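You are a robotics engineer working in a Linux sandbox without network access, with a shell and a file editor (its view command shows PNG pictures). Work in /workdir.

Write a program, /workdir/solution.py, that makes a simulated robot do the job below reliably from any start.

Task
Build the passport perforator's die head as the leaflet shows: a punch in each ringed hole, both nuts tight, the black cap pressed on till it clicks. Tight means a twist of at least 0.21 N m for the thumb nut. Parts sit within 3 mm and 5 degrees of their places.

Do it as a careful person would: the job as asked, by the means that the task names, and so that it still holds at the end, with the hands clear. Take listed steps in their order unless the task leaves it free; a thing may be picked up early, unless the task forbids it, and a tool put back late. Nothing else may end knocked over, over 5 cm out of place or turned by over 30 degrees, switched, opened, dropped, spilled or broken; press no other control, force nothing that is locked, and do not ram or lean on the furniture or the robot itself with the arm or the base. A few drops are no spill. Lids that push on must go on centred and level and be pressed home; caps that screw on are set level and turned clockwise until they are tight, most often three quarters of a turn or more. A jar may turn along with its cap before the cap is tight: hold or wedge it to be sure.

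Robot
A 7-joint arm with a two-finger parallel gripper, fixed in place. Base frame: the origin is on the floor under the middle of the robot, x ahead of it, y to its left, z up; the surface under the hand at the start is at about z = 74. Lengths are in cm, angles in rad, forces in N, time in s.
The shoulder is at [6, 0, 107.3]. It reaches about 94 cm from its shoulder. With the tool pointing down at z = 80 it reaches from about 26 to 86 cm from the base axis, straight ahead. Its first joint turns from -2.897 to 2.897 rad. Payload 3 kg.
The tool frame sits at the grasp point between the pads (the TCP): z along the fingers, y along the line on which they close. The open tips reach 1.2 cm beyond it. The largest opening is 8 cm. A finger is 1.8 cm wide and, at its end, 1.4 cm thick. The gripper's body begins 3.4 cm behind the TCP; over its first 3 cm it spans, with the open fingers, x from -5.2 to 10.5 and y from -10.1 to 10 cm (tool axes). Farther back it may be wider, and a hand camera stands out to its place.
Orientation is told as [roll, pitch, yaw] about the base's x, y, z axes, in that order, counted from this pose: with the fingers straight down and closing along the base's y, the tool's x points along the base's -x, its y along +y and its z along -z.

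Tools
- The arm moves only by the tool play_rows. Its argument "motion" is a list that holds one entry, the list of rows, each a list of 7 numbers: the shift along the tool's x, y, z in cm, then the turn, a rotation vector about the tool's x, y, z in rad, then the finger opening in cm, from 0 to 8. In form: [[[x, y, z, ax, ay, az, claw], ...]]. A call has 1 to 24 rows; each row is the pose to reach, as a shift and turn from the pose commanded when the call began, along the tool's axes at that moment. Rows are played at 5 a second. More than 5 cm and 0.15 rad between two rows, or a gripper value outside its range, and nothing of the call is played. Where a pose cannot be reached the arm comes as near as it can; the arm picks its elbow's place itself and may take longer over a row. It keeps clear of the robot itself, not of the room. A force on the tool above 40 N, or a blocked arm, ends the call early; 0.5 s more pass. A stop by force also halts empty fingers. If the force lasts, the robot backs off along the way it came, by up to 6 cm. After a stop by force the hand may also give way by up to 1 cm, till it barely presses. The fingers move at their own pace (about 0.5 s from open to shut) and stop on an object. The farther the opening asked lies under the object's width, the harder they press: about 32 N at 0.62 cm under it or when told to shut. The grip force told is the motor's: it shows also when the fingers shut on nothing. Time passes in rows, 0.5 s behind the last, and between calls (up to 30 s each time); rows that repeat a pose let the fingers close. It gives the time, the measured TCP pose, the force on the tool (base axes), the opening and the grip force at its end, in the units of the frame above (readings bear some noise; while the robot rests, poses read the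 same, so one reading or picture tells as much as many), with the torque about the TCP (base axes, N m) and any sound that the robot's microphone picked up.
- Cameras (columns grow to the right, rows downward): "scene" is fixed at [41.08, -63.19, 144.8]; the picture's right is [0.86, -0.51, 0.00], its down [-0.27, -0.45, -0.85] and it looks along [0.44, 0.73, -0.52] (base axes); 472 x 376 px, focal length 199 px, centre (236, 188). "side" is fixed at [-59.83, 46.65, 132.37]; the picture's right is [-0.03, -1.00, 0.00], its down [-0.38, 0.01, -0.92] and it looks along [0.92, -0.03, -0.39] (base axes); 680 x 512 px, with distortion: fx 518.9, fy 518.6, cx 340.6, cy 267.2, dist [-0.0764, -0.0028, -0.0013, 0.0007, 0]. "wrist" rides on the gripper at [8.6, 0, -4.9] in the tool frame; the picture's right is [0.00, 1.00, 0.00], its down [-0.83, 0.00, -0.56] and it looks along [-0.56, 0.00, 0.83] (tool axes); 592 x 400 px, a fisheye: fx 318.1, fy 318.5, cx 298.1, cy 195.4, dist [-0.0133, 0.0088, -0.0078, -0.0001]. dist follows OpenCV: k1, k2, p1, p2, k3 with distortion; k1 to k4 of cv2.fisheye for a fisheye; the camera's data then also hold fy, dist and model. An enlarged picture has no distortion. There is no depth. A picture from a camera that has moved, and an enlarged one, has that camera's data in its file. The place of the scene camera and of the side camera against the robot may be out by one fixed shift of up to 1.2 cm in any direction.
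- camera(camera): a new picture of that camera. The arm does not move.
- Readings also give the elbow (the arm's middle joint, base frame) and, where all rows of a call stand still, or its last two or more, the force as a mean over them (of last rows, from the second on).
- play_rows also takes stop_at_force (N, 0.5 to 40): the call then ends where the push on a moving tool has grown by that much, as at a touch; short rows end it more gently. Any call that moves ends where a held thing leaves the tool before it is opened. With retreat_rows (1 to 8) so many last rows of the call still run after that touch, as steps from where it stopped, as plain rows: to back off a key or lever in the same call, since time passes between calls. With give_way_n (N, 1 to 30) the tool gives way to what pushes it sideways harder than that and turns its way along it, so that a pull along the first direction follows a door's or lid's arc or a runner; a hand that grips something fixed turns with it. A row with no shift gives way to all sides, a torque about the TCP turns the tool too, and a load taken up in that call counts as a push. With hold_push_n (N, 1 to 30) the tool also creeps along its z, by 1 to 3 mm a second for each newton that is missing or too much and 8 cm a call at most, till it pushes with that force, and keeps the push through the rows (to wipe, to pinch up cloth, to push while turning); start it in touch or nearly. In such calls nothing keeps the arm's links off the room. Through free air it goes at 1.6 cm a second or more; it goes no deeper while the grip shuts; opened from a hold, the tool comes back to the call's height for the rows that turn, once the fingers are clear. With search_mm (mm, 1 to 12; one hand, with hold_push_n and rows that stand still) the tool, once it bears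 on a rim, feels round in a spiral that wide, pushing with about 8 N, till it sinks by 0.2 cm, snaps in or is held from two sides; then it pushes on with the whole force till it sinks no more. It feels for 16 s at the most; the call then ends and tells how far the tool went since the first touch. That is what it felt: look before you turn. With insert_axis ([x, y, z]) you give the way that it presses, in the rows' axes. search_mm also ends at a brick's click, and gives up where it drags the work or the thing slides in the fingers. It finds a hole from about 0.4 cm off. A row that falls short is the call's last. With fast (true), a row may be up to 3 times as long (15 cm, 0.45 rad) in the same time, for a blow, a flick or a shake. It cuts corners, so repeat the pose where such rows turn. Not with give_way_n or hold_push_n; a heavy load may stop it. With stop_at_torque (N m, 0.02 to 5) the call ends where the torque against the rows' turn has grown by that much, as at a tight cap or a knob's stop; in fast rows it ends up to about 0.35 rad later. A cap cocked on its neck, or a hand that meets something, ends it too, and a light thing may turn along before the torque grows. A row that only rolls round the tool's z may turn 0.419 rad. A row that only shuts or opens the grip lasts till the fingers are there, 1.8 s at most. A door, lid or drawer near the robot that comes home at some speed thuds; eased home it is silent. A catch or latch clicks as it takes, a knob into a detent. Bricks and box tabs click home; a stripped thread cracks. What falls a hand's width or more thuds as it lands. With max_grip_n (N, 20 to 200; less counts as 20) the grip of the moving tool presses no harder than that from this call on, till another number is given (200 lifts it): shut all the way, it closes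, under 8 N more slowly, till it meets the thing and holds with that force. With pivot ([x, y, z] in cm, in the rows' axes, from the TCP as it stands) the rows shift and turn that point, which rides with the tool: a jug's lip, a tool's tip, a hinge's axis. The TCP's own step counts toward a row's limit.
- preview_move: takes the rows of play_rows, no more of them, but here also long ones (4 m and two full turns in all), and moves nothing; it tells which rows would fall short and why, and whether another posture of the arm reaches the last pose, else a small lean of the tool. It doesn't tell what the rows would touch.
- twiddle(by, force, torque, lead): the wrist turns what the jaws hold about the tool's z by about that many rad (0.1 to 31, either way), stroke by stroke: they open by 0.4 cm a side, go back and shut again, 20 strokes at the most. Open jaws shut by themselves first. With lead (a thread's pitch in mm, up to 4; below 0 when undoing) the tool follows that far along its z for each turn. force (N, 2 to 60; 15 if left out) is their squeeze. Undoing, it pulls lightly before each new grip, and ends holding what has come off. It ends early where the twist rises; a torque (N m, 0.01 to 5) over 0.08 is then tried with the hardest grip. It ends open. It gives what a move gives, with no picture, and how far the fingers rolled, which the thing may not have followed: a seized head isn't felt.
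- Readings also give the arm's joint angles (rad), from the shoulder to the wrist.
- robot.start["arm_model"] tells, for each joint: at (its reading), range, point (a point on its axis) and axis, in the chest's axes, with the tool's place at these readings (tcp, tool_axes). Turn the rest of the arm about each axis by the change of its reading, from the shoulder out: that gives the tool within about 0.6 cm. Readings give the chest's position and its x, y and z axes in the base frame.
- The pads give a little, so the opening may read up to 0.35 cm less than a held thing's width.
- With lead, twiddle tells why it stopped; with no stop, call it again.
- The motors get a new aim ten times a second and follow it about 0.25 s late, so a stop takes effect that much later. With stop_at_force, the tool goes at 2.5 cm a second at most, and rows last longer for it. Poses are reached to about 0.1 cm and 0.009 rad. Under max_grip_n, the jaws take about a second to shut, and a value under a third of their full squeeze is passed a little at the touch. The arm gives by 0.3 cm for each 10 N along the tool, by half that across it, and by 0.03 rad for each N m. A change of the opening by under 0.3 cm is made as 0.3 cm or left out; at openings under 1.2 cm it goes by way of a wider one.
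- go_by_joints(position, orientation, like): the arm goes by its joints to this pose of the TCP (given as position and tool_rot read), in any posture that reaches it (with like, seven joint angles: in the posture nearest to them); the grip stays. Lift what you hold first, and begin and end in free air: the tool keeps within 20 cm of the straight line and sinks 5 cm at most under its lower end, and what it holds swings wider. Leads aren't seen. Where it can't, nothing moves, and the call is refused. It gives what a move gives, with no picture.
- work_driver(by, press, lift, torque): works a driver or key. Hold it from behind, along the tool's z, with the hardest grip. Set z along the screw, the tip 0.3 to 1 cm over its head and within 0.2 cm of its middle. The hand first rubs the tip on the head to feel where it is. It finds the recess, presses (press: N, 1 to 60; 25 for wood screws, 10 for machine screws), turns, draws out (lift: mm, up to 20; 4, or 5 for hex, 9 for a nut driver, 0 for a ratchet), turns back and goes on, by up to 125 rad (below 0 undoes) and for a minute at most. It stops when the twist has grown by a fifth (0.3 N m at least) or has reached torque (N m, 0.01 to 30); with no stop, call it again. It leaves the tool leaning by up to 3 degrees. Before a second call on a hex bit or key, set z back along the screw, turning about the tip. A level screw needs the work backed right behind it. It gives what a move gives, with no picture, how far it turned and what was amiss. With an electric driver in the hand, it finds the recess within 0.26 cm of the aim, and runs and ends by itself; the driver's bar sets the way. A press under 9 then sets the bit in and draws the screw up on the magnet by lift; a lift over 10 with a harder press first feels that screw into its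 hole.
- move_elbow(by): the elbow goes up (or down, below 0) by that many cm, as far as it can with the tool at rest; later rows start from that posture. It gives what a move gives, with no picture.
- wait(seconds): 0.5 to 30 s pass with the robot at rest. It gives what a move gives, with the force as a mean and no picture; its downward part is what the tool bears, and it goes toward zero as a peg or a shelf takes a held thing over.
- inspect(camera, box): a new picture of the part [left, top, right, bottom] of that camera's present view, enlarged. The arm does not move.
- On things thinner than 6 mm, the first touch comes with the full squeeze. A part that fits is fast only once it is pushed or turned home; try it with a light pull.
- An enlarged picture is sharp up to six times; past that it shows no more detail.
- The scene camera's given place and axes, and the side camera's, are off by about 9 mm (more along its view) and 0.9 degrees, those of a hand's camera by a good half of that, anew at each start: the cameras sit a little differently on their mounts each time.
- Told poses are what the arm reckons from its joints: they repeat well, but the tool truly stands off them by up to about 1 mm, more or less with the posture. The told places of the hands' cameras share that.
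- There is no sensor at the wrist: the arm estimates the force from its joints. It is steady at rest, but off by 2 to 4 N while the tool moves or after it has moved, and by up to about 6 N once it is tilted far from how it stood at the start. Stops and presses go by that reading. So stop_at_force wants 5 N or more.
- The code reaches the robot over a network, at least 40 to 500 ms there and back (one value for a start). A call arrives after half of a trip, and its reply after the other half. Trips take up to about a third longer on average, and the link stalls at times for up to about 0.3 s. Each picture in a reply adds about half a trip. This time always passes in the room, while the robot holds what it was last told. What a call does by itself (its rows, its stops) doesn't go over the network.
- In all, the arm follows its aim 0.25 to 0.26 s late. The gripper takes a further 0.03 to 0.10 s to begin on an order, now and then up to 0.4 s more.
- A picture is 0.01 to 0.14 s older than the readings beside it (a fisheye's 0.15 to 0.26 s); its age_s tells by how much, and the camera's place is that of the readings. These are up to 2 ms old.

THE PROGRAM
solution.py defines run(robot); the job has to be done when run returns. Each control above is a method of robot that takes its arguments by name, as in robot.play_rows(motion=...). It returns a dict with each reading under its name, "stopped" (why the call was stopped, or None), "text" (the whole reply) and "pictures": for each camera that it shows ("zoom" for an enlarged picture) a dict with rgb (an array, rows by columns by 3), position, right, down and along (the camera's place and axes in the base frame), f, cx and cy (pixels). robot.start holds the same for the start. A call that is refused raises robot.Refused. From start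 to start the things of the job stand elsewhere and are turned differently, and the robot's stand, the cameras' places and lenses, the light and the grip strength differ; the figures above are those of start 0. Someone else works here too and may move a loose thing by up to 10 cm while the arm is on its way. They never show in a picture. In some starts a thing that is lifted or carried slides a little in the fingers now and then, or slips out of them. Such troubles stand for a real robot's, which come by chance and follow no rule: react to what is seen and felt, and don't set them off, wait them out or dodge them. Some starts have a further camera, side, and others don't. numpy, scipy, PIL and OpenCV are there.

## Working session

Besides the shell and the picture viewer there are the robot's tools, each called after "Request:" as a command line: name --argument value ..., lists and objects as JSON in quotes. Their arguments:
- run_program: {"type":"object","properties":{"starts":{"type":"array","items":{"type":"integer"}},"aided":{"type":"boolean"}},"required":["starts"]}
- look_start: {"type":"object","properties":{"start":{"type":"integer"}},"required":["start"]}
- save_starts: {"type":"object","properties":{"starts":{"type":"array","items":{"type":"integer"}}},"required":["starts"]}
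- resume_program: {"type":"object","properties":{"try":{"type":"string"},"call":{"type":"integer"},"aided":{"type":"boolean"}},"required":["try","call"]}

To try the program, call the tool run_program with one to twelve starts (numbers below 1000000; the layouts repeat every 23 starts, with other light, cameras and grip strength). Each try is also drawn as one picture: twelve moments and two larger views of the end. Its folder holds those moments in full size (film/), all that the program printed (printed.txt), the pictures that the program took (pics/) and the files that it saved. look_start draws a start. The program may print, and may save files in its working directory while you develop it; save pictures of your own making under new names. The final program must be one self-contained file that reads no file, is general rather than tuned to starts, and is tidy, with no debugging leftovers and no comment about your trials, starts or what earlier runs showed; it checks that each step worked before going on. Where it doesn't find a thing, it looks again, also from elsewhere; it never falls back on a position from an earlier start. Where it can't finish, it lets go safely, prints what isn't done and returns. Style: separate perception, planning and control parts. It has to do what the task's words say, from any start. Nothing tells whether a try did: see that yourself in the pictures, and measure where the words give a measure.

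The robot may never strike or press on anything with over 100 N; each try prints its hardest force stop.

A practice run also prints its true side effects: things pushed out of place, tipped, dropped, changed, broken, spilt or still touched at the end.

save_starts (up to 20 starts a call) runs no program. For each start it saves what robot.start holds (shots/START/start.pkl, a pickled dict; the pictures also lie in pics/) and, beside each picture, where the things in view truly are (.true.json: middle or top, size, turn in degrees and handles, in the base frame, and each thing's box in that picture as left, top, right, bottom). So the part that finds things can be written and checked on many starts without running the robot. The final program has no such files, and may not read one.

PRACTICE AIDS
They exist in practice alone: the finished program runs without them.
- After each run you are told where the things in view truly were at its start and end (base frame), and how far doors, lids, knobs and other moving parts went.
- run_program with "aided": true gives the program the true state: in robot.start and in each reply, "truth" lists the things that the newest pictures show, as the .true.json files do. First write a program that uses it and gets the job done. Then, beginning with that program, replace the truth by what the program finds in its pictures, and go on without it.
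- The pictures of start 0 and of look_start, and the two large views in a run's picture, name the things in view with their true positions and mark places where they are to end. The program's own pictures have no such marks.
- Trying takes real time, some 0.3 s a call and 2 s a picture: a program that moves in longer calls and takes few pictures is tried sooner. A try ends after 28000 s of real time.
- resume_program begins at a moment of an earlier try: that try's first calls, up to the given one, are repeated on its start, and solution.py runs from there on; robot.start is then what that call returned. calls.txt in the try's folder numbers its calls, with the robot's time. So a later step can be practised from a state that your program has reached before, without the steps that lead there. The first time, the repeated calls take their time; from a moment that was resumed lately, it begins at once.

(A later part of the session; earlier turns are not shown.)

Request:
run_program --starts '[0,1,2,3,4,5,6,7]' --aided true

```text
start 0: the program ran to its end; ended at 92 s after 58 calls; force stops 0; side effects: none; picture: runs/015_start0/film.png
truly, at the start (base frame, cm): die shoe middle [41.6, 42.2, 78.5], turned 136.0 degrees; die plate middle [33.6, 30.8, 74.3], turned -66.0 degrees; punch holder middle [18.3, 58.4, 75.5], turned 86.0 degrees; backing plate middle [25.2, 81.6, 75.9], turned -8.0 degrees; die punch middle [65.2, 18.5, 75.9], turned 161.0 degrees; die punch middle [49.4, 53.2, 75.9], turned -46.0 degrees; die punch middle [58.1, 48.2, 75.9], turned 131.0 degrees; die punch middle [69.1, 17.6, 75.9], turned 11.0 degrees; die punch middle [49.4, 25.3, 75.9], turned 96.0 degrees; die punch middle [46.3, 18.9, 75.9], turned 146.0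 degrees; die punch middle [82.4, 34.1, 75.9], turned 5.0 degrees; die punch middle [57.0, 42.2, 75.9], turned -122.0 degrees; urethane spring middle [28.5, 50.4, 75.2], turned -178.0 degrees; urethane spring middle [53.9, 36.6, 75.2], turned 28.0 degrees; thumb nut middle [80.7, 28.9, 74.7], turned -3.0 degrees; thumb nut middle [59.2, 23.8, 74.7], turned 130.0 degrees
truly, at the end (base frame, cm): die shoe middle [41.6, 42.2, 78.5], turned 136.0 degrees; die plate middle [33.6, 30.8, 74.3], turned -66.0 degrees; punch holder middle [18.3, 58.4, 75.5], turned 86.0 degrees; backing plate middle [25.2, 81.6, 75.9], turned -8.0 degrees; die punch middle [65.2, 18.5, 75.9], turned 161.0 degrees; die punch middle [49.4, 53.2, 75.9], turned -46.0 degrees; die punch middle [58.1, 48.2, 75.9], turned 131.0 degrees; die punch middle [69.1, 17.6, 75.9], turned 11.0 degrees; die punch middle [49.4, 25.3, 75.9], turned 96.0 degrees; die punch middle [46.3, 18.9, 75.9], turned 146.0 degrees; die punch middle [82.4, 34.1, 75.9], turned 5.0 degrees; die punch middle [57.0, 42.2, 75.9], turned -122.0 degrees; urethane spring middle [28.5, 50.4, 75.2], turned -178.0 degrees; urethane spring middle [53.9, 36.6, 75.2], turned 28.0 degrees; thumb nut middle [80.7, 28.9, 74.7], turned -3.0 degrees; thumb nut middle [59.2, 23.8, 74.7], turned 130.0 degrees

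start 1: the program ran to its end; ended at 83 s after 58 calls; force stops 0; side effects: none; picture: runs/015_start1/film.png
truly, at the start (base frame, cm): die shoe middle [24.6, 44.4, 78.5], turned -178.0 degrees; die plate middle [7.5, 53.9, 75.1], turned 43.0 degrees; punch holder middle [12.6, 71.2, 75.9], turned -45.0 degrees; backing plate middle [3.2, 70.7, 76.2], turned 136.0 degrees; die punch middle [64.2, 34.8, 75.9], turned -35.0 degrees; die punch middle [60.1, 31.1, 75.9], turned -77.0 degrees; die punch middle [70.5, 42.0, 75.9], turned 98.0 degrees; die punch middle [74.3, 50.4, 75.9], turned -2.0 degrees; die punch middle [33.7, 24.0, 75.9], turned 152.0 degrees; die punch middle [41.2, 36.5, 75.9], turned 130.0 degrees; die punch middle [46.5, 36.1, 75.9], turned -36.0 degrees; die punch middle [33.4, 64.6, 75.9], turned -78.0 degrees; urethane spring middle [42.5, 14.6, 75.2], turned 150.0 degrees; urethane spring middle [34.6, 56.4, 75.2], turned 178.0 degrees; thumb nut middle [48.1, 26.1, 74.7], turned 154.0 degrees; thumb nut middle [62.5, 24.0, 74.7], turned 9.0 degrees
truly, at the end (base frame, cm): die shoe middle [24.6, 44.4, 78.5], turned -178.0 degrees; die plate middle [7.5, 53.9, 75.1], turned 43.0 degrees; punch holder middle [12.6, 71.2, 75.9], turned -45.0 degrees; backing plate middle [3.2, 70.7, 76.2], turned 136.0 degrees; die punch middle [64.2, 34.8, 75.9], turned -35.0 degrees; die punch middle [60.1, 31.1, 75.9], turned -77.0 degrees; die punch middle [70.5, 42.0, 75.9], turned 98.0 degrees; die punch middle [74.3, 50.4, 75.9], turned -2.0 degrees; die punch middle [33.7, 24.0, 75.9], turned 152.0 degrees; die punch middle [41.2, 36.5, 75.9], turned 130.0 degrees; die punch middle [46.5, 36.1, 75.9], turned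 -36.0 degrees; die punch middle [33.4, 64.6, 75.9], turned -78.0 degrees; urethane spring middle [42.5, 14.6, 75.2], turned 150.0 degrees; urethane spring middle [34.6, 56.4, 75.2], turned 178.0 degrees; thumb nut middle [48.1, 26.1, 74.7], turned 154.0 degrees; thumb nut middle [62.5, 24.0, 74.7], turned 9.0 degrees

start 2: the program ran to its end; ended at 80 s after 58 calls; force stops 0; side effects: none; picture: runs/015_start2/film.png
truly, at the start (base frame, cm): die shoe middle [49.7, 37.4, 78.5], turned -148.0 degrees; die plate middle [20.8, 47.3, 75.1], turned 93.0 degrees; punch holder middle [28.5, 57.5, 75.9], turned -37.0 degrees; backing plate middle [33.7, 64.6, 76.2], turned -37.0 degrees; die punch middle [75.8, 7.2, 75.9], turned -135.0 degrees; die punch middle [49.2, 53.8, 75.9], turned -109.0 degrees; die punch middle [41.3, 43.8, 75.9], turned -17.0 degrees; die punch middle [40.1, 21.2, 75.9], turned -48.0 degrees; die punch middle [78.4, 10.0, 75.9], turned 118.0 degrees; die punch middle [68.9, 33.6, 75.9], turned 27.0 degrees; die punch middle [52.8, 26.2, 75.9], turned -167.0 degrees; die punch middle [61.4, 21.6, 75.9], turned -57.0 degrees; urethane spring middle [58.2, 18.6, 75.2], turned 159.0 degrees; urethane spring middle [52.2, 14.0, 75.2], turned 127.0 degrees; thumb nut middle [58.5, 32.7, 74.7], turned 180.0 degrees; thumb nut middle [65.4, 14.9, 74.7], turned 119.0 degrees
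truly, at the end (base frame, cm): die shoe middle [49.7, 37.4, 78.5], turned -148.0 degrees; die plate middle [20.8, 47.3, 75.1], turned 93.0 degrees; punch holder middle [28.5, 57.5, 75.9], turned -37.0 degrees; backing plate middle [33.7, 64.6, 76.2], turned -37.0 degrees; die punch middle [75.8, 7.2, 75.9], turned -135.0 degrees; die punch middle [49.2, 53.8, 75.9], turned -109.0 degrees; die punch middle [41.3, 43.8, 75.9], turned -17.0 degrees; die punch middle [40.1, 21.2, 75.9], turned -48.0 degrees; die punch middle [78.4, 10.0, 75.9], turned 118.0 degrees; die punch middle [68.9, 33.6, 75.9], turned 27.0 degrees; die punch middle [52.8, 26.2, 75.9], turned -167.0 degrees; die punch middle [61.4, 21.6, 75.9], turned -57.0 degrees; urethane spring middle [58.2, 18.6, 75.2], turned 159.0 degrees; urethane spring middle [52.2, 14.0, 75.2], turned 127.0 degrees; thumb nut middle [58.5, 32.7, 74.7], turned 180.0 degrees; thumb nut middle [65.4, 14.9, 74.7], turned 119.0 degrees

start 3: the program ran to its end; ended at 84 s after 61 calls; force stops 0; side effects: none; picture: runs/015_start3/film.png
truly, at the start (base frame, cm): die shoe middle [39.7, 35.7, 78.5], turned -116.0 degrees; die plate middle [20.0, 58.4, 75.6], turned -32.0 degrees; punch holder middle [34.4, 48.5, 74.5], turned 56.0 degrees; backing plate middle [27.4, 77.7, 76.2], turned -10.0 degrees; die punch middle [59.4, 45.1, 75.9], turned -123.0 degrees; die punch middle [73.0, 21.9, 75.9], turned 26.0 degrees; die punch middle [80.8, 40.7, 75.9], turned -146.0 degrees; die punch middle [68.8, 18.0, 75.9], turned -40.0 degrees; die punch middle [51.3, 32.6, 75.9], turned -120.0 degrees; die punch middle [67.8, 39.9, 75.9], turned -148.0 degrees; die punch middle [58.1, 21.6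, 75.9], turned -96.0 degrees; die punch middle [49.9, 28.0, 75.9], turned -129.0 degrees; urethane spring middle [44.5, 56.9, 75.2], turned -161.0 degrees; urethane spring middle [60.7, 13.2, 75.2], turned 138.0 degrees; thumb nut middle [50.4, 22.1, 74.7], turned 147.0 degrees; thumb nut middle [54.6, 43.8, 74.7], turned -95.0 degrees
truly, at the end (base frame, cm): die shoe middle [39.7, 35.7, 78.5], turned -116.0 degrees; die plate middle [20.0, 58.4, 75.6], turned -32.0 degrees; punch holder middle [34.4, 48.5, 74.5], turned 56.0 degrees; backing plate middle [27.4, 77.7, 76.2], turned -10.0 degrees; die punch middle [59.4, 45.1, 75.9], turned -123.0 degrees; die punch middle [73.0, 21.9, 75.9], turned 26.0 degrees; die punch middle [80.8, 40.7, 75.9], turned -146.0 degrees; die punch middle [68.8, 18.0, 75.9], turned -40.0 degrees; die punch middle [51.3, 32.6, 75.9], turned -120.0 degrees; die punch middle [58.1, 21.6, 75.9], turned -96.0 degrees; die punch middle [49.9, 28.0, 75.9], turned -129.0 degrees; urethane spring middle [44.5, 56.9, 75.2], turned -161.0 degrees; urethane spring middle [60.7, 13.2, 75.2], turned 138.0 degrees; thumb nut middle [50.4, 22.1, 74.7], turned 147.0 degrees; thumb nut middle [54.6, 43.8, 74.7], turned -95.0 degrees; strike cap middle [80.2, 16.9, 74.9], turned -85.0 degrees

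start 4: the program ran to its end; ended at 88 s after 61 calls; force stops 0; side effects: none; picture: runs/015_start4/film.png
truly, at the start (base frame, cm): die shoe middle [46.4, 43.6, 78.5], turned 132.0 degrees; die plate middle [37.4, 31.6, 74.3], turned -94.0 degrees; punch holder middle [25.0, 58.4, 75.9], turned -69.0 degrees; backing plate middle [34.8, 66.5, 76.2], turned -49.0 degrees; die punch middle [28.9, 39.8, 75.9], turned -110.0 degrees; die punch middle [82.9, 18.5, 75.9], turned -69.0 degrees; die punch middle [81.6, 25.4, 75.9], turned -25.0 degrees; die punch middle [71.0, 20.3, 75.9], turned -31.0 degrees; die punch middle [55.5, 28.5, 75.9], turned 171.0 degrees; die punch middle [62.4, 46.0, 75.9], turned -141.0 degrees; die punch middle [74.0, 23.7, 75.9], turned -95.0 degrees; urethane spring middle [52.8, 52.1, 75.2], turned 154.0 degrees; urethane spring middle [54.3, 48.1, 75.2], turned -136.0 degrees; thumb nut middle [56.1, 22.3, 74.7], turned 130.0 degrees; thumb nut middle [53.0, 11.0, 74.7], turned 82.0 degrees; strike cap middle [49.4, 16.6, 74.9], turned 28.0 degrees
truly, at the end (base frame, cm): die shoe middle [46.4, 43.6, 78.5], turned 132.0 degrees; die plate middle [37.4, 31.6, 74.3], turned -94.0 degrees; punch holder middle [25.0, 58.4, 75.9], turned -69.0 degrees; backing plate middle [34.8, 66.5, 76.2], turned -49.0 degrees; die punch middle [28.9, 39.8, 75.9], turned -110.0 degrees; die punch middle [81.6, 25.4, 75.9], turned -25.0 degrees; die punch middle [47.2, 63.5, 75.9], turned 113.0 degrees; die punch middle [71.0, 20.3, 75.9], turned -31.0 degrees; die punch middle [55.5, 28.5, 75.9], turned 171.0 degrees; die punch middle [62.4, 46.0, 75.9], turned -141.0 degrees; die punch middle [74.0, 23.7,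 75.9], turned -95.0 degrees; urethane spring middle [52.8, 52.1, 75.2], turned 154.0 degrees; urethane spring middle [54.3, 48.1, 75.2], turned -136.0 degrees; thumb nut middle [56.1, 22.3, 74.7], turned 130.0 degrees; thumb nut middle [53.0, 11.0, 74.7], turned 82.0 degrees; strike cap middle [49.4, 16.6, 74.9], turned 28.0 degrees

start 5: the program ran to its end; ended at 76 s after 59 calls; force stops 0; side effects: none; picture: runs/015_start5/film.png
truly, at the start (base frame, cm): die shoe middle [57.0, 34.5, 78.5], turned -39.0 degrees; die plate middle [27.0, 37.7, 74.3], turned -54.0 degrees; punch holder middle [43.3, 75.6, 74.5], turned 25.0 degrees; backing plate middle [53.5, 55.2, 75.8], turned -44.0 degrees; die punch middle [65.3, 25.3, 75.9], turned -45.0 degrees; die punch middle [43.7, 36.0, 75.9], turned 123.0 degrees; die punch middle [69.1, 34.2, 75.9], turned -99.0 degrees; die punch middle [73.8, -1.9, 75.9], turned -34.0 degrees; die punch middle [53.3, 15.5, 75.9], turned 147.0 degrees; die punch middle [58.9, 19.0, 75.9], turned 171.0 degrees; die punch middle [65.1, 39.8, 75.9], turned 37.0 degrees; die punch middle [49.8, 24.3, 75.9], turned 128.0 degrees; urethane spring middle [55.3, 9.4, 75.2], turned 76.0 degrees; urethane spring middle [83.5, 27.1, 75.2], turned -58.0 degrees; thumb nut middle [65.3, 15.4, 74.7], turned -135.0 degrees; thumb nut middle [75.9, 9.3, 74.7], turned 81.0 degrees
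truly, at the end (base frame, cm): die shoe middle [57.0, 34.5, 78.5], turned -39.0 degrees; die plate middle [27.0, 37.7, 74.3], turned -54.0 degrees; punch holder middle [43.3, 75.6, 74.5], turned 25.0 degrees; backing plate middle [53.5, 55.2, 75.8], turned -44.0 degrees; die punch middle [65.3, 25.3, 75.9], turned -45.0 degrees; die punch middle [43.7, 36.0, 75.9], turned 123.0 degrees; die punch middle [69.1, 34.2, 75.9], turned -99.0 degrees; die punch middle [73.8, -1.9, 75.9], turned -34.0 degrees; die punch middle [53.3, 15.5, 75.9], turned 147.0 degrees; die punch middle [58.9, 19.0, 75.9], turned 171.0 degrees; die punch middle [65.1, 39.8, 75.9], turned 37.0 degrees; die punch middle [49.8, 24.3, 75.9], turned 128.0 degrees; urethane spring middle [55.3, 9.4, 75.2], turned 76.0 degrees; urethane spring middle [83.5, 27.1, 75.2], turned -58.0 degrees; thumb nut middle [65.3, 15.4, 74.7], turned -135.0 degrees; thumb nut middle [75.9, 9.3, 74.7], turned 81.0 degrees

start 6: the program ran to its end; ended at 72 s after 58 calls; force stops 0; side effects: none; picture: runs/015_start6/film.png
truly, at the start (base frame, cm): die shoe middle [38.9, 50.0, 78.5], turned 94.0 degrees; die plate middle [10.7, 62.9, 75.0], turned 101.0 degrees; punch holder middle [21.7, 69.8, 75.9], turned -42.0 degrees; backing plate middle [35.8, 79.5, 75.6], turned 57.0 degrees; die punch middle [59.2, 45.9, 75.9], turned -76.0 degrees; die punch middle [58.4, 7.0, 75.9], turned 160.0 degrees; die punch middle [47.2, 35.6, 75.9], turned -51.0 degrees; die punch middle [54.8, 15.3, 75.9], turned 32.0 degrees; die punch middle [71.5, 16.1, 75.9], turned 135.0 degrees; die punch middle [55.1, 27.3, 75.9], turned -71.0 degrees; die punch middle [55.9, 43.8, 75.9], turned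 -135.0 degrees; die punch middle [55.1, 51.8, 75.9], turned 25.0 degrees; urethane spring middle [38.1, 33.3, 75.2], turned 175.0 degrees; urethane spring middle [78.7, 40.6, 75.2], turned -172.0 degrees; thumb nut middle [61.0, 24.6, 74.7], turned 30.0 degrees; thumb nut middle [62.4, 14.3, 74.7], turned 48.0 degrees
truly, at the end (base frame, cm): die shoe middle [38.9, 50.0, 78.5], turned 94.0 degrees; die plate middle [10.7, 62.9, 75.0], turned 101.0 degrees; punch holder middle [21.7, 69.8, 75.9], turned -42.0 degrees; backing plate middle [35.8, 79.5, 75.6], turned 57.0 degrees; die punch middle [59.2, 45.9, 75.9], turned -76.0 degrees; die punch middle [58.4, 7.0, 75.9], turned 160.0 degrees; die punch middle [47.2, 35.6, 75.9], turned -51.0 degrees; die punch middle [54.8, 15.3, 75.9], turned 32.0 degrees; die punch middle [71.5, 16.1, 75.9], turned 135.0 degrees; die punch middle [55.1, 27.3, 75.9], turned -71.0 degrees; die punch middle [55.9, 43.8, 75.9], turned -135.0 degrees; die punch middle [55.1, 51.8, 75.9], turned 25.0 degrees; urethane spring middle [38.1, 33.3, 75.2], turned 175.0 degrees; urethane spring middle [78.7, 40.6, 75.2], turned -172.0 degrees; thumb nut middle [61.0, 24.6, 74.7], turned 30.0 degrees; thumb nut middle [62.4, 14.3, 74.7], turned 48.0 degrees

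start 7: the program ran to its end; ended at 94 s after 59 calls; force stops 0; side effects: none; picture: runs/015_start7/film.png
truly, at the start (base frame, cm): die shoe middle [47.9, 28.8, 78.5], turned 65.0 degrees; die plate middle [24.4, 46.7, 75.6], turned 107.0 degrees; punch holder middle [31.8, 56.8, 75.9], turned -72.0 degrees; backing plate middle [40.5, 54.5, 76.2], turned -72.0 degrees; die punch middle [81.8, 16.0, 75.9], turned 100.0 degrees; die punch middle [53.0, 46.5, 75.9], turned 36.0 degrees; die punch middle [75.6, -2.0, 75.9], turned 98.0 degrees; die punch middle [57.8, 51.0, 75.9], turned -77.0 degrees; die punch middle [50.4, 18.0, 75.9], turned 77.0 degrees; die punch middle [60.2, 34.4, 75.9], turned 153.0 degrees; die punch middle [90.9, 18.7, 75.9], turned 136.0 degrees; die punch middle [64.4, 35.3, 75.9], turned 177.0 degrees; urethane spring middle [64.0, 3.8, 75.2], turned -155.0 degrees; urethane spring middle [57.4, 21.2, 75.2], turned -114.0 degrees; thumb nut middle [56.8, 10.7, 74.7], turned 12.0 degrees; thumb nut middle [83.0, 0.8, 74.7], turned 100.0 degrees
truly, at the end (base frame, cm): die shoe middle [47.9, 28.8, 78.5], turned 65.0 degrees; die plate middle [24.4, 46.7, 75.6], turned 107.0 degrees; punch holder middle [31.8, 56.8, 75.9], turned -72.0 degrees; backing plate middle [40.5, 54.5, 76.2], turned -72.0 degrees; die punch middle [81.8, 16.0, 75.9], turned 100.0 degrees; die punch middle [53.0, 46.5, 75.9], turned 36.0 degrees; die punch middle [75.6, -2.0, 75.9], turned 98.0 degrees; die punch middle [57.8, 51.0, 75.9], turned -77.0 degrees; die punch middle [50.4, 18.0, 75.9], turned 77.0 degrees; die punch middle [60.2, 34.4, 75.9], turned 153.0 degrees; die punch middle [90.9, 18.7, 75.9], turned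 136.0 degrees; die punch middle [64.4, 35.3, 75.9], turned 177.0 degrees; urethane spring middle [64.0, 3.8, 75.2], turned -155.0 degrees; urethane spring middle [57.4, 21.2, 75.2], turned -114.0 degrees; thumb nut middle [56.8, 10.7, 74.7], turned 12.0 degrees; thumb nut middle [83.0, 0.8, 74.7], turned 100.0 degrees
```

```bash
cd /workdir; ls -d runs/* | tail -8; ls -la --time-style=full-iso runs/*/log.pkl | cut -c25-
```

```text
runs/015_start0
runs/015_start1
runs/015_start2
runs/015_start3
runs/015_start4
runs/015_start5
runs/015_start6
runs/015_start7
  9831625 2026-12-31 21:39:00.299252555 +0000 runs/015_start0/log.pkl
 10372685 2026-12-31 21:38:52.863252200 +0000 runs/015_start1/log.pkl
 10112648 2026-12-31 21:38:52.951252204 +0000 runs/015_start2/log.pkl
 11569899 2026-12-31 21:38:36.139251400 +0000 runs/015_start3/log.pkl
 13258487 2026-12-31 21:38:42.019251681 +0000 runs/015_start4/log.pkl
 10420171 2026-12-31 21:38:34.407251317 +0000 runs/015_start5/log.pkl
 11239401 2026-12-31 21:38:30.003251107 +0000 runs/015_start6/log.pkl
 11918738 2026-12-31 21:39:01.735252624 +0000 runs/015_start7/log.pkl
```

Request:
run_program --starts '[8,9,10,11,12,13,14,15,16,17,18,19]' --aided true

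```text
start 8: the program ran to its end; ended at 86 s after 59 calls; force stops 0; side effects: none; picture: runs/016_start8/film.png
truly, at the start (base frame, cm): die shoe middle [43.3, 38.9, 78.5], turned 132.0 degrees; die plate middle [19.6, 45.2, 75.2], turned 87.0 degrees; punch holder middle [28.6, 59.3, 75.9], turned -56.0 degrees; backing plate middle [31.6, 71.3, 76.1], turned -42.0 degrees; die punch middle [88.8, 26.2, 75.9], turned 168.0 degrees; die punch middle [57.4, 36.2, 75.9], turned -27.0 degrees; die punch middle [58.8, 26.2, 75.9], turned 43.0 degrees; die punch middle [57.0, 41.2, 75.9], turned 91.0 degrees; die punch middle [68.8, 3.5, 75.9], turned 148.0 degrees; die punch middle [45.9, 26.1, 75.9], turned 159.0 degrees; die punch middle [45.1, 16.9, 75.9], turned 86.0 degrees; die punch middle [59.8, 29.7, 75.9], turned -52.0 degrees; urethane spring middle [50.7, 49.6, 75.2], turned 43.0 degrees; urethane spring middle [55.6, 8.9, 75.2], turned -158.0 degrees; thumb nut middle [33.6, 33.7, 74.7], turned -38.0 degrees; thumb nut middle [51.6, 25.6, 74.7], turned -173.0 degrees
truly, at the end (base frame, cm): die shoe middle [43.3, 38.9, 78.5], turned 132.0 degrees; die plate middle [19.6, 45.2, 75.2], turned 87.0 degrees; punch holder middle [28.6, 59.3, 75.9], turned -56.0 degrees; backing plate middle [31.6, 71.3, 76.1], turned -42.0 degrees; die punch middle [88.8, 26.2, 75.9], turned 168.0 degrees; die punch middle [57.4, 36.2, 75.9], turned -27.0 degrees; die punch middle [58.8, 26.2, 75.9], turned 43.0 degrees; die punch middle [57.0, 41.2, 75.9], turned 91.0 degrees; die punch middle [68.8, 3.5, 75.9], turned 148.0 degrees; die punch middle [45.9, 26.1, 75.9], turned 159.0 degrees; die punch middle [45.1, 16.9, 75.9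], turned 86.0 degrees; die punch middle [59.8, 29.7, 75.9], turned -52.0 degrees; urethane spring middle [50.7, 49.6, 75.2], turned 43.0 degrees; urethane spring middle [55.6, 8.9, 75.2], turned -158.0 degrees; thumb nut middle [33.6, 33.7, 74.7], turned -38.0 degrees; thumb nut middle [51.6, 25.6, 74.7], turned -173.0 degrees

start 9: the program ran to its end; ended at 85 s after 58 calls; force stops 0; side effects: none; picture: runs/016_start9/film.png
truly, at the start (base frame, cm): die shoe middle [52.6, 59.0, 78.5], turned -45.0 degrees; die plate middle [29.7, 81.7, 75.3], turned 126.0 degrees; punch holder middle [41.4, 54.1, 74.5], turned 129.0 degrees; backing plate middle [19.9, 63.3, 74.8], turned 135.0 degrees; die punch middle [34.4, 45.3, 75.9], turned 167.0 degrees; die punch middle [44.9, 33.4, 75.9], turned -180.0 degrees; die punch middle [62.9, 49.8, 75.9], turned -179.0 degrees; die punch middle [48.1, 35.5, 75.9], turned -176.0 degrees; die punch middle [60.0, 18.7, 75.9], turned -117.0 degrees; die punch middle [77.7, 24.8, 75.9], turned 121.0 degrees; die punch middle [56.2, 24.8, 75.9], turned 125.0 degrees; die punch middle [52.7, 31.6, 75.9], turned 38.0 degrees; urethane spring middle [73.8, 49.0, 75.2], turned -163.0 degrees; urethane spring middle [56.6, 35.7, 75.2], turned 6.0 degrees; thumb nut middle [60.8, 42.6, 74.7], turned -155.0 degrees; thumb nut middle [82.5, 26.0, 74.7], turned 153.0 degrees
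truly, at the end (base frame, cm): die shoe middle [52.6, 59.0, 78.5], turned -45.0 degrees; die plate middle [29.7, 81.7, 75.3], turned 126.0 degrees; punch holder middle [41.4, 54.1, 74.5], turned 129.0 degrees; backing plate middle [19.9, 63.3, 74.8], turned 135.0 degrees; die punch middle [34.4, 45.3, 75.9], turned 167.0 degrees; die punch middle [44.9, 33.4, 75.9], turned -180.0 degrees; die punch middle [62.9, 49.8, 75.9], turned -179.0 degrees; die punch middle [48.1, 35.5, 75.9], turned -176.0 degrees; die punch middle [60.0, 18.7, 75.9], turned -117.0 degrees; die punch middle [77.7, 24.8, 75.9], turned 121.0 degrees; die punch middle [56.2, 24.8, 75.9], turned 125.0 degrees; die punch middle [52.7, 31.6, 75.9], turned 38.0 degrees; urethane spring middle [73.8, 49.0, 75.2], turned -163.0 degrees; urethane spring middle [56.6, 35.7, 75.2], turned 6.0 degrees; thumb nut middle [60.8, 42.6, 74.7], turned -155.0 degrees; thumb nut middle [82.5, 26.0, 74.7], turned 153.0 degrees

start 10: the program ran to its end; ended at 89 s after 59 calls; force stops 0; side effects: none; picture: runs/016_start10/film.png
truly, at the start (base frame, cm): die shoe middle [47.9, 22.1, 78.5], turned -144.0 degrees; die plate middle [18.9, 50.1, 74.5], turned 150.0 degrees; punch holder middle [40.3, 39.6, 74.5], turned 165.0 degrees; backing plate middle [42.9, 71.5, 75.1], turned 80.0 degrees; die punch middle [67.5, 9.6, 75.9], turned -97.0 degrees; die punch middle [62.8, 21.2, 75.9], turned -141.0 degrees; die punch middle [57.1, 14.2, 75.9], turned 2.0 degrees; die punch middle [57.7, 31.5, 75.9], turned 173.0 degrees; die punch middle [82.2, 33.8, 75.9], turned -28.0 degrees; die punch middle [73.7, 4.2, 75.9], turned -71.0 degrees; die punch middle [61.2, 34.4, 75.9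], turned 39.0 degrees; die punch middle [77.4, 13.1, 75.9], turned -115.0 degrees; urethane spring middle [73.5, -3.1, 75.2], turned -100.0 degrees; urethane spring middle [49.1, 46.6, 75.2], turned -53.0 degrees; thumb nut middle [66.2, 17.4, 74.7], turned -108.0 degrees; thumb nut middle [63.4, 11.9, 74.7], turned 121.0 degrees
truly, at the end (base frame, cm): die shoe middle [47.9, 22.1, 78.5], turned -144.0 degrees; die plate middle [18.9, 50.1, 74.5], turned 150.0 degrees; punch holder middle [40.3, 39.6, 74.5], turned 165.0 degrees; backing plate middle [42.9, 71.5, 75.1], turned 80.0 degrees; die punch middle [67.5, 9.6, 75.9], turned -97.0 degrees; die punch middle [62.8, 21.2, 75.9], turned -141.0 degrees; die punch middle [57.1, 14.2, 75.9], turned 2.0 degrees; die punch middle [57.7, 31.5, 75.9], turned 173.0 degrees; die punch middle [82.2, 33.8, 75.9], turned -28.0 degrees; die punch middle [73.7, 4.2, 75.9], turned -71.0 degrees; die punch middle [61.2, 34.4, 75.9], turned 39.0 degrees; die punch middle [77.4, 13.1, 75.9], turned -115.0 degrees; urethane spring middle [73.5, -3.1, 75.2], turned -100.0 degrees; urethane spring middle [49.1, 46.6, 75.2], turned -53.0 degrees; thumb nut middle [66.2, 17.4, 74.7], turned -108.0 degrees; thumb nut middle [63.4, 11.9, 74.7], turned 121.0 degrees

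start 11: the program ran to its end; ended at 78 s after 58 calls; force stops 0; side effects: none; picture: runs/016_start11/film.png
truly, at the start (base frame, cm): die shoe middle [41.9, 54.9, 78.5], turned -29.0 degrees; die plate middle [20.2, 66.2, 75.7], turned -52.0 degrees; punch holder middle [32.7, 47.2, 74.5], turned 131.0 degrees; backing plate middle [32.0, 72.3, 75.9], turned -104.0 degrees; die punch middle [58.7, 59.5, 75.9], turned 70.0 degrees; die punch middle [49.6, 64.6, 75.9], turned 108.0 degrees; die punch middle [57.6, 39.1, 75.9], turned -14.0 degrees; die punch middle [68.1, 16.5, 75.9], turned 16.0 degrees; die punch middle [54.9, 50.4, 75.9], turned 137.0 degrees; die punch middle [49.2, 35.4, 75.9], turned -141.0 degrees; die punch middle [52.6, 24.7, 75.9], turned -44.0 degrees; die punch middle [55.0, 33.2, 75.9], turned 116.0 degrees; urethane spring middle [71.6, 23.9, 75.2], turned -14.0 degrees; urethane spring middle [77.8, 21.8, 75.2], turned -137.0 degrees; thumb nut middle [53.8, 44.9, 74.7], turned -174.0 degrees; thumb nut middle [46.9, 28.4, 74.7], turned -122.0 degrees
truly, at the end (base frame, cm): die shoe middle [41.9, 54.9, 78.5], turned -29.0 degrees; die plate middle [20.2, 66.2, 75.7], turned -52.0 degrees; punch holder middle [32.7, 47.2, 74.5], turned 131.0 degrees; backing plate middle [32.0, 72.3, 75.9], turned -104.0 degrees; die punch middle [58.7, 59.5, 75.9], turned 70.0 degrees; die punch middle [49.6, 64.6, 75.9], turned 108.0 degrees; die punch middle [57.6, 39.1, 75.9], turned -14.0 degrees; die punch middle [68.1, 16.5, 75.9], turned 16.0 degrees; die punch middle [54.9, 50.4, 75.9], turned 137.0 degrees; die punch middle [49.2, 35.4, 75.9], turned -141.0 degrees; die punch middle [52.6, 24.7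, 75.9], turned -44.0 degrees; die punch middle [55.0, 33.2, 75.9], turned 116.0 degrees; urethane spring middle [71.6, 23.9, 75.2], turned -14.0 degrees; urethane spring middle [77.8, 21.8, 75.2], turned -137.0 degrees; thumb nut middle [53.8, 44.9, 74.7], turned -174.0 degrees; thumb nut middle [46.9, 28.4, 74.7], turned -122.0 degrees

start 12: the program ran to its end; ended at 97 s after 58 calls; force stops 0; side effects: none; picture: runs/016_start12/film.png
truly, at the start (base frame, cm): die shoe middle [39.7, 45.7, 78.5], turned -61.0 degrees; die plate middle [1.6, 59.6, 75.3], turned -177.0 degrees; punch holder middle [10.1, 69.4, 75.9], turned -55.0 degrees; backing plate middle [15.3, 84.2, 75.6], turned -156.0 degrees; die punch middle [25.7, 26.5, 75.9], turned -68.0 degrees; die punch middle [70.4, 37.0, 75.9], turned 76.0 degrees; die punch middle [74.4, 29.5, 75.9], turned 140.0 degrees; die punch middle [18.3, 34.9, 75.9], turned 84.0 degrees; die punch middle [30.0, 37.7, 75.9], turned 152.0 degrees; die punch middle [37.2, 31.1, 75.9], turned -73.0 degrees; die punch middle [22.3, 24.9, 75.9], turned 144.0 degrees; die punch middle [29.4, 28.3, 75.9], turned 106.0 degrees; urethane spring middle [31.9, 22.7, 75.2], turned 9.0 degrees; urethane spring middle [42.8, 30.6, 75.2], turned 161.0 degrees; thumb nut middle [62.1, 33.8, 74.7], turned -60.0 degrees; thumb nut middle [47.0, 14.7, 74.7], turned 75.0 degrees
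truly, at the end (base frame, cm): die shoe middle [39.7, 45.7, 78.5], turned -61.0 degrees; die plate middle [1.6, 59.6, 75.3], turned -177.0 degrees; punch holder middle [10.1, 69.4, 75.9], turned -55.0 degrees; backing plate middle [15.3, 84.2, 75.6], turned -156.0 degrees; die punch middle [25.7, 26.5, 75.9], turned -68.0 degrees; die punch middle [70.4, 37.0, 75.9], turned 76.0 degrees; die punch middle [74.4, 29.5, 75.9], turned 140.0 degrees; die punch middle [18.3, 34.9, 75.9], turned 84.0 degrees; die punch middle [30.0, 37.7, 75.9], turned 152.0 degrees; die punch middle [37.2, 31.1, 75.9], turned -73.0 degrees; die punch middle [22.3, 24.9, 75.9], turned 144.0 degrees; die punch middle [29.4, 28.3, 75.9], turned 106.0 degrees; urethane spring middle [31.9, 22.7, 75.2], turned 9.0 degrees; urethane spring middle [42.8, 30.6, 75.2], turned 161.0 degrees; thumb nut middle [62.1, 33.8, 74.7], turned -60.0 degrees; thumb nut middle [47.0, 14.7, 74.7], turned 75.0 degrees

start 13: the program ran to its end; ended at 96 s after 59 calls; force stops 0; side effects: none; picture: runs/016_start13/film.png
truly, at the start (base frame, cm): die shoe middle [33.4, 52.5, 78.5], turned 140.0 degrees; die plate middle [-0.6, 60.8, 75.3], turned 27.0 degrees; punch holder middle [13.7, 45.5, 74.5], turned 38.0 degrees; backing plate middle [11.9, 82.9, 76.2], turned 125.0 degrees; die punch middle [17.4, 40.4, 75.9], turned 142.0 degrees; die punch middle [24.6, 46.0, 75.9], turned 114.0 degrees; die punch middle [21.5, 35.0, 75.9], turned -69.0 degrees; die punch middle [66.2, 26.8, 75.9], turned 115.0 degrees; die punch middle [39.5, 41.2, 75.9], turned -65.0 degrees; die punch middle [58.4, 20.6, 75.9], turned -92.0 degrees; die punch middle [45.9, 17.1, 75.9],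 turned -160.0 degrees; die punch middle [41.0, 11.3, 75.9], turned 166.0 degrees; urethane spring middle [36.3, 38.4, 75.2], turned -157.0 degrees; urethane spring middle [62.8, 39.7, 75.2], turned -72.0 degrees; thumb nut middle [56.6, 16.3, 74.7], turned 61.0 degrees; thumb nut middle [53.4, 10.9, 74.7], turned -169.0 degrees
truly, at the end (base frame, cm): die shoe middle [33.4, 52.5, 78.5], turned 140.0 degrees; die plate middle [-0.6, 60.8, 75.3], turned 27.0 degrees; punch holder middle [13.7, 45.5, 74.5], turned 38.0 degrees; backing plate middle [11.9, 82.9, 76.2], turned 125.0 degrees; die punch middle [17.4, 40.4, 75.9], turned 142.0 degrees; die punch middle [24.6, 46.0, 75.9], turned 114.0 degrees; die punch middle [21.5, 35.0, 75.9], turned -69.0 degrees; die punch middle [66.2, 26.8, 75.9], turned 115.0 degrees; die punch middle [39.5, 41.2, 75.9], turned -65.0 degrees; die punch middle [58.4, 20.6, 75.9], turned -92.0 degrees; die punch middle [45.9, 17.1, 75.9], turned -160.0 degrees; die punch middle [41.0, 11.3, 75.9], turned 166.0 degrees; urethane spring middle [36.3, 38.4, 75.2], turned -157.0 degrees; urethane spring middle [62.8, 39.7, 75.2], turned -72.0 degrees; thumb nut middle [56.6, 16.3, 74.7], turned 61.0 degrees; thumb nut middle [53.4, 10.9, 74.7], turned -169.0 degrees

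start 14: the program ran to its end; ended at 75 s after 59 calls; force stops 0; side effects: none; picture: runs/016_start14/film.png
truly, at the start (base frame, cm): die shoe middle [66.0, 9.8, 78.5], turned -88.0 degrees; die plate middle [59.8, 30.8, 75.4], turned -123.0 degrees; punch holder middle [51.4, 7.2, 74.5], turned -5.0 degrees; backing plate middle [84.0, 37.4, 75.1], turned 30.0 degrees; die punch middle [79.4, -22.8, 75.9], turned -28.0 degrees; die punch middle [85.6, -20.3, 75.9], turned -108.0 degrees; die punch middle [60.6, -45.7, 75.9], turned 32.0 degrees; die punch middle [50.7, -23.3, 75.9], turned 137.0 degrees; die punch middle [77.9, -42.8, 75.9], turned -68.0 degrees; die punch middle [54.8, -13.1, 75.9], turned 106.0 degrees; die punch middle [58.6, -13.4, 75.9], turned -101.0 degrees; die punch middle [72.8, -39.2, 75.9], turned 79.0 degrees; urethane spring middle [58.2, -8.0, 75.2], turned -74.0 degrees; urethane spring middle [49.6, -0.4, 75.2], turned -52.0 degrees; thumb nut middle [50.3, -9.9, 74.7], turned -70.0 degrees; thumb nut middle [76.0, 1.2, 74.7], turned 152.0 degrees
truly, at the end (base frame, cm): die shoe middle [66.0, 9.8, 78.5], turned -88.0 degrees; die plate middle [59.8, 30.8, 75.4], turned -123.0 degrees; punch holder middle [51.4, 7.2, 74.5], turned -5.0 degrees; backing plate middle [84.0, 37.4, 75.1], turned 30.0 degrees; die punch middle [79.4, -22.8, 75.9], turned -28.0 degrees; die punch middle [85.6, -20.3, 75.9], turned -108.0 degrees; die punch middle [60.6, -45.7, 75.9], turned 32.0 degrees; die punch middle [50.7, -23.3, 75.9], turned 137.0 degrees; die punch middle [77.9, -42.8, 75.9], turned -68.0 degrees; die punch middle [54.8, -13.1, 75.9], turned 106.0 degrees; die punch middle [58.6, -13.4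, 75.9], turned -101.0 degrees; die punch middle [72.8, -39.2, 75.9], turned 79.0 degrees; urethane spring middle [58.2, -8.0, 75.2], turned -74.0 degrees; urethane spring middle [49.6, -0.4, 75.2], turned -52.0 degrees; thumb nut middle [50.3, -9.9, 74.7], turned -70.0 degrees; thumb nut middle [76.0, 1.2, 74.7], turned 152.0 degrees

start 15: the program ran to its end; ended at 77 s after 58 calls; force stops 0; side effects: none; picture: runs/016_start15/film.png
truly, at the start (base frame, cm): die shoe middle [47.4, 35.0, 78.5], turned -54.0 degrees; die plate middle [19.9, 42.0, 74.3], turned 111.0 degrees; punch holder middle [39.1, 24.8, 74.5], turned 144.0 degrees; backing plate middle [35.9, 67.6, 76.1], turned -167.0 degrees; die punch middle [72.0, 5.7, 75.9], turned 37.0 degrees; die punch middle [64.7, 1.8, 75.9], turned 112.0 degrees; die punch middle [57.6, 22.5, 75.9], turned 62.0 degrees; die punch middle [68.0, 9.6, 75.9], turned -99.0 degrees; die punch middle [52.2, 17.8, 75.9], turned 78.0 degrees; die punch middle [56.1, 38.1, 75.9], turned -79.0 degrees; die punch middle [64.4, 23.1, 75.9], turned -114.0 degrees; die punch middle [80.8, 3.5, 75.9], turned 90.0 degrees; urethane spring middle [57.5, 15.2, 75.2], turned 9.0 degrees; urethane spring middle [51.6, 8.5, 75.2], turned 87.0 degrees; thumb nut middle [80.9, -11.3, 74.7], turned 66.0 degrees; thumb nut middle [45.0, 13.4, 74.7], turned 33.0 degrees
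truly, at the end (base frame, cm): die shoe middle [47.4, 35.0, 78.5], turned -54.0 degrees; die plate middle [19.9, 42.0, 74.3], turned 111.0 degrees; punch holder middle [39.1, 24.8, 74.5], turned 144.0 degrees; backing plate middle [35.9, 67.6, 76.1], turned -167.0 degrees; die punch middle [72.0, 5.7, 75.9], turned 37.0 degrees; die punch middle [64.7, 1.8, 75.9], turned 112.0 degrees; die punch middle [57.6, 22.5, 75.9], turned 62.0 degrees; die punch middle [68.0, 9.6, 75.9], turned -99.0 degrees; die punch middle [52.2, 17.8, 75.9], turned 78.0 degrees; die punch middle [56.1, 38.1, 75.9], turned -79.0 degrees; die punch middle [64.4, 23.1, 75.9], turned -114.0 degrees; die punch middle [80.8, 3.5, 75.9], turned 90.0 degrees; urethane spring middle [57.5, 15.2, 75.2], turned 9.0 degrees; urethane spring middle [51.6, 8.5, 75.2], turned 87.0 degrees; thumb nut middle [80.9, -11.3, 74.7], turned 66.0 degrees; thumb nut middle [45.0, 13.4, 74.7], turned 33.0 degrees

start 16: the program ran to its end; ended at 86 s after 58 calls; force stops 0; side effects: none; picture: runs/016_start16/film.png
truly, at the start (base frame, cm): die shoe middle [38.3, 42.4, 78.5], turned -32.0 degrees; die plate middle [16.6, 47.0, 74.3], turned 128.0 degrees; punch holder middle [32.6, 25.8, 74.5], turned 123.0 degrees; backing plate middle [28.6, 77.1, 76.0], turned 10.0 degrees; die punch middle [29.0, 55.1, 75.9], turned -177.0 degrees; die punch middle [74.8, 37.2, 75.9], turned -158.0 degrees; die punch middle [55.9, 38.1, 75.9], turned 158.0 degrees; die punch middle [52.9, 9.3, 75.9], turned -58.0 degrees; die punch middle [48.3, 32.1, 75.9], turned 62.0 degrees; die punch middle [75.7, 15.3, 75.9], turned 133.0 degrees; die punch middle [56.9, 13.0, 75.9], turned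 149.0 degrees; die punch middle [61.1, 15.1, 75.9], turned -63.0 degrees; urethane spring middle [26.9, 38.1, 75.2], turned 175.0 degrees; urethane spring middle [40.2, 17.5, 75.2], turned -51.0 degrees; thumb nut middle [49.9, 24.7, 74.7], turned 169.0 degrees; thumb nut middle [50.1, 17.9, 74.7], turned 133.0 degrees
truly, at the end (base frame, cm): die shoe middle [38.3, 42.4, 78.5], turned -32.0 degrees; die plate middle [16.6, 47.0, 74.3], turned 128.0 degrees; punch holder middle [32.6, 25.8, 74.5], turned 123.0 degrees; backing plate middle [28.6, 77.1, 76.0], turned 10.0 degrees; die punch middle [29.0, 55.1, 75.9], turned -177.0 degrees; die punch middle [74.8, 37.2, 75.9], turned -158.0 degrees; die punch middle [55.9, 38.1, 75.9], turned 158.0 degrees; die punch middle [52.9, 9.3, 75.9], turned -58.0 degrees; die punch middle [48.3, 32.1, 75.9], turned 62.0 degrees; die punch middle [75.7, 15.3, 75.9], turned 133.0 degrees; die punch middle [56.9, 13.0, 75.9], turned 149.0 degrees; die punch middle [61.1, 15.1, 75.9], turned -63.0 degrees; urethane spring middle [26.9, 38.1, 75.2], turned 175.0 degrees; urethane spring middle [40.2, 17.5, 75.2], turned -51.0 degrees; thumb nut middle [49.9, 24.7, 74.7], turned 169.0 degrees; thumb nut middle [50.1, 17.9, 74.7], turned 133.0 degrees

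start 17: the program ran to its end; ended at 74 s after 58 calls; force stops 0; side effects: none; picture: runs/016_start17/film.png
truly, at the start (base frame, cm): die shoe middle [34.9, 51.7, 78.5], turned -46.0 degrees; die plate middle [10.0, 56.7, 75.1], turned 22.0 degrees; punch holder middle [20.0, 44.8, 74.5], turned 57.0 degrees; backing plate middle [1.8, 76.5, 75.9], turned -39.0 degrees; die punch middle [61.7, 28.2, 75.9], turned -37.0 degrees; die punch middle [40.2, 56.5, 75.9], turned 32.0 degrees; die punch middle [59.0, 46.0, 75.9], turned 59.0 degrees; die punch middle [21.4, 69.1, 75.9], turned -48.0 degrees; die punch middle [55.0, 24.3, 75.9], turned -157.0 degrees; die punch middle [73.8, 35.8, 75.9], turned -83.0 degrees; die punch middle [50.5, 26.0, 75.9], turned -79.0 degrees; die punch middle [40.6, 39.7, 75.9], turned -8.0 degrees; urethane spring middle [43.0, 20.0, 75.2], turned 11.0 degrees; urethane spring middle [44.1, 29.8, 75.2], turned -125.0 degrees; thumb nut middle [31.6, 31.5, 74.7], turned 24.0 degrees; thumb nut middle [28.9, 40.7, 74.7], turned -88.0 degrees
truly, at the end (base frame, cm): die shoe middle [34.9, 51.7, 78.5], turned -46.0 degrees; die plate middle [10.0, 56.7, 75.1], turned 22.0 degrees; punch holder middle [20.0, 44.8, 74.5], turned 57.0 degrees; backing plate middle [1.8, 76.5, 75.9], turned -39.0 degrees; die punch middle [61.7, 28.2, 75.9], turned -37.0 degrees; die punch middle [40.2, 56.5, 75.9], turned 32.0 degrees; die punch middle [59.0, 46.0, 75.9], turned 59.0 degrees; die punch middle [21.4, 69.1, 75.9], turned -48.0 degrees; die punch middle [55.0, 24.3, 75.9], turned -157.0 degrees; die punch middle [73.8, 35.8, 75.9], turned -83.0 degrees; die punch middle [50.5, 26.0, 75.9], turned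 -79.0 degrees; die punch middle [40.6, 39.7, 75.9], turned -8.0 degrees; urethane spring middle [43.0, 20.0, 75.2], turned 11.0 degrees; urethane spring middle [44.1, 29.8, 75.2], turned -125.0 degrees; thumb nut middle [31.6, 31.5, 74.7], turned 24.0 degrees; thumb nut middle [28.9, 40.7, 74.7], turned -88.0 degrees

start 18: the program ran to its end; ended at 87 s after 58 calls; force stops 0; side effects: none; picture: runs/016_start18/film.png
truly, at the start (base frame, cm): die shoe middle [58.8, 45.3, 78.5], turned 131.0 degrees; die plate middle [20.3, 50.7, 74.6], turned 80.0 degrees; punch holder middle [31.3, 62.9, 75.9], turned -56.0 degrees; backing plate middle [44.2, 75.5, 75.1], turned 77.0 degrees; die punch middle [55.1, 29.6, 75.9], turned 142.0 degrees; die punch middle [82.0, 2.0, 75.9], turned -6.0 degrees; die punch middle [82.2, 14.5, 75.9], turned -142.0 degrees; die punch middle [48.8, 33.9, 75.9], turned 85.0 degrees; die punch middle [66.8, 23.4, 75.9], turned -152.0 degrees; die punch middle [87.0, 19.3, 75.9], turned 171.0 degrees; die punch middle [52.7, 34.9, 75.9], turned 139.0 degrees; die punch middle [62.5, 17.4, 75.9], turned 42.0 degrees; urethane spring middle [42.7, 46.9, 75.2], turned -91.0 degrees; urethane spring middle [48.6, 28.4, 75.2], turned 25.0 degrees; thumb nut middle [50.9, 16.2, 74.7], turned -89.0 degrees; thumb nut middle [74.3, 8.9, 74.7], turned -150.0 degrees
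truly, at the end (base frame, cm): die shoe middle [58.8, 45.3, 78.5], turned 131.0 degrees; die plate middle [20.3, 50.7, 74.6], turned 80.0 degrees; punch holder middle [31.3, 62.9, 75.9], turned -56.0 degrees; backing plate middle [44.2, 75.5, 75.1], turned 77.0 degrees; die punch middle [55.1, 29.6, 75.9], turned 142.0 degrees; die punch middle [82.0, 2.0, 75.9], turned -6.0 degrees; die punch middle [82.2, 14.5, 75.9], turned -142.0 degrees; die punch middle [48.8, 33.9, 75.9], turned 85.0 degrees; die punch middle [66.8, 23.4, 75.9], turned -152.0 degrees; die punch middle [87.0, 19.3, 75.9], turned 171.0 degrees; die punch middle [52.7, 34.9, 75.9], turned 139.0 degrees; die punch middle [62.5, 17.4, 75.9], turned 42.0 degrees; urethane spring middle [42.7, 46.9, 75.2], turned -91.0 degrees; urethane spring middle [48.6, 28.4, 75.2], turned 25.0 degrees; thumb nut middle [50.9, 16.2, 74.7], turned -89.0 degrees; thumb nut middle [74.3, 8.9, 74.7], turned -150.0 degrees

start 19: the program ran to its end; ended at 78 s after 60 calls; force stops 0; side effects: none; picture: runs/016_start19/film.png
truly, at the start (base frame, cm): die shoe middle [44.7, 42.5, 78.5], turned -144.0 degrees; die plate middle [28.0, 46.2, 74.3], turned 35.0 degrees; punch holder middle [30.8, 67.7, 75.9], turned -41.0 degrees; backing plate middle [29.6, 80.6, 75.9], turned 138.0 degrees; die punch middle [33.4, 28.4, 75.9], turned 63.0 degrees; die punch middle [56.1, 12.4, 75.9], turned 10.0 degrees; die punch middle [82.9, 11.1, 75.9], turned 1.0 degrees; die punch middle [76.0, 33.5, 75.9], turned -94.0 degrees; die punch middle [76.0, 17.8, 75.9], turned 174.0 degrees; die punch middle [62.9, 35.2, 75.9], turned 96.0 degrees; die punch middle [46.8, 28.7, 75.9], turned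 -31.0 degrees; die punch middle [56.7, 36.6, 75.9], turned -18.0 degrees; urethane spring middle [50.7, 56.7, 75.2], turned -46.0 degrees; urethane spring middle [50.6, 31.2, 75.2], turned -10.0 degrees; thumb nut middle [66.8, 11.7, 74.7], turned -70.0 degrees; thumb nut middle [59.0, 29.5, 74.7], turned -22.0 degrees
truly, at the end (base frame, cm): die shoe middle [44.7, 42.5, 78.5], turned -144.0 degrees; die plate middle [28.0, 46.2, 74.3], turned 35.0 degrees; punch holder middle [30.8, 67.7, 75.9], turned -41.0 degrees; backing plate middle [29.6, 80.6, 75.9], turned 138.0 degrees; die punch middle [33.4, 28.4, 75.9], turned 63.0 degrees; die punch middle [56.1, 12.4, 75.9], turned 10.0 degrees; die punch middle [82.9, 11.1, 75.9], turned 1.0 degrees; die punch middle [76.0, 33.5, 75.9], turned -94.0 degrees; die punch middle [76.0, 17.8, 75.9], turned 174.0 degrees; die punch middle [62.9, 35.2, 75.9], turned 96.0 degrees; die punch middle [46.8, 28.7, 75.9], turned -31.0 degrees; die punch middle [56.7, 36.6, 75.9], turned -18.0 degrees; urethane spring middle [50.7, 56.7, 75.2], turned -46.0 degrees; urethane spring middle [50.6, 31.2, 75.2], turned -10.0 degrees; thumb nut middle [66.8, 11.7, 74.7], turned -70.0 degrees; thumb nut middle [59.0, 29.5, 74.7], turned -22.0 degrees
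```

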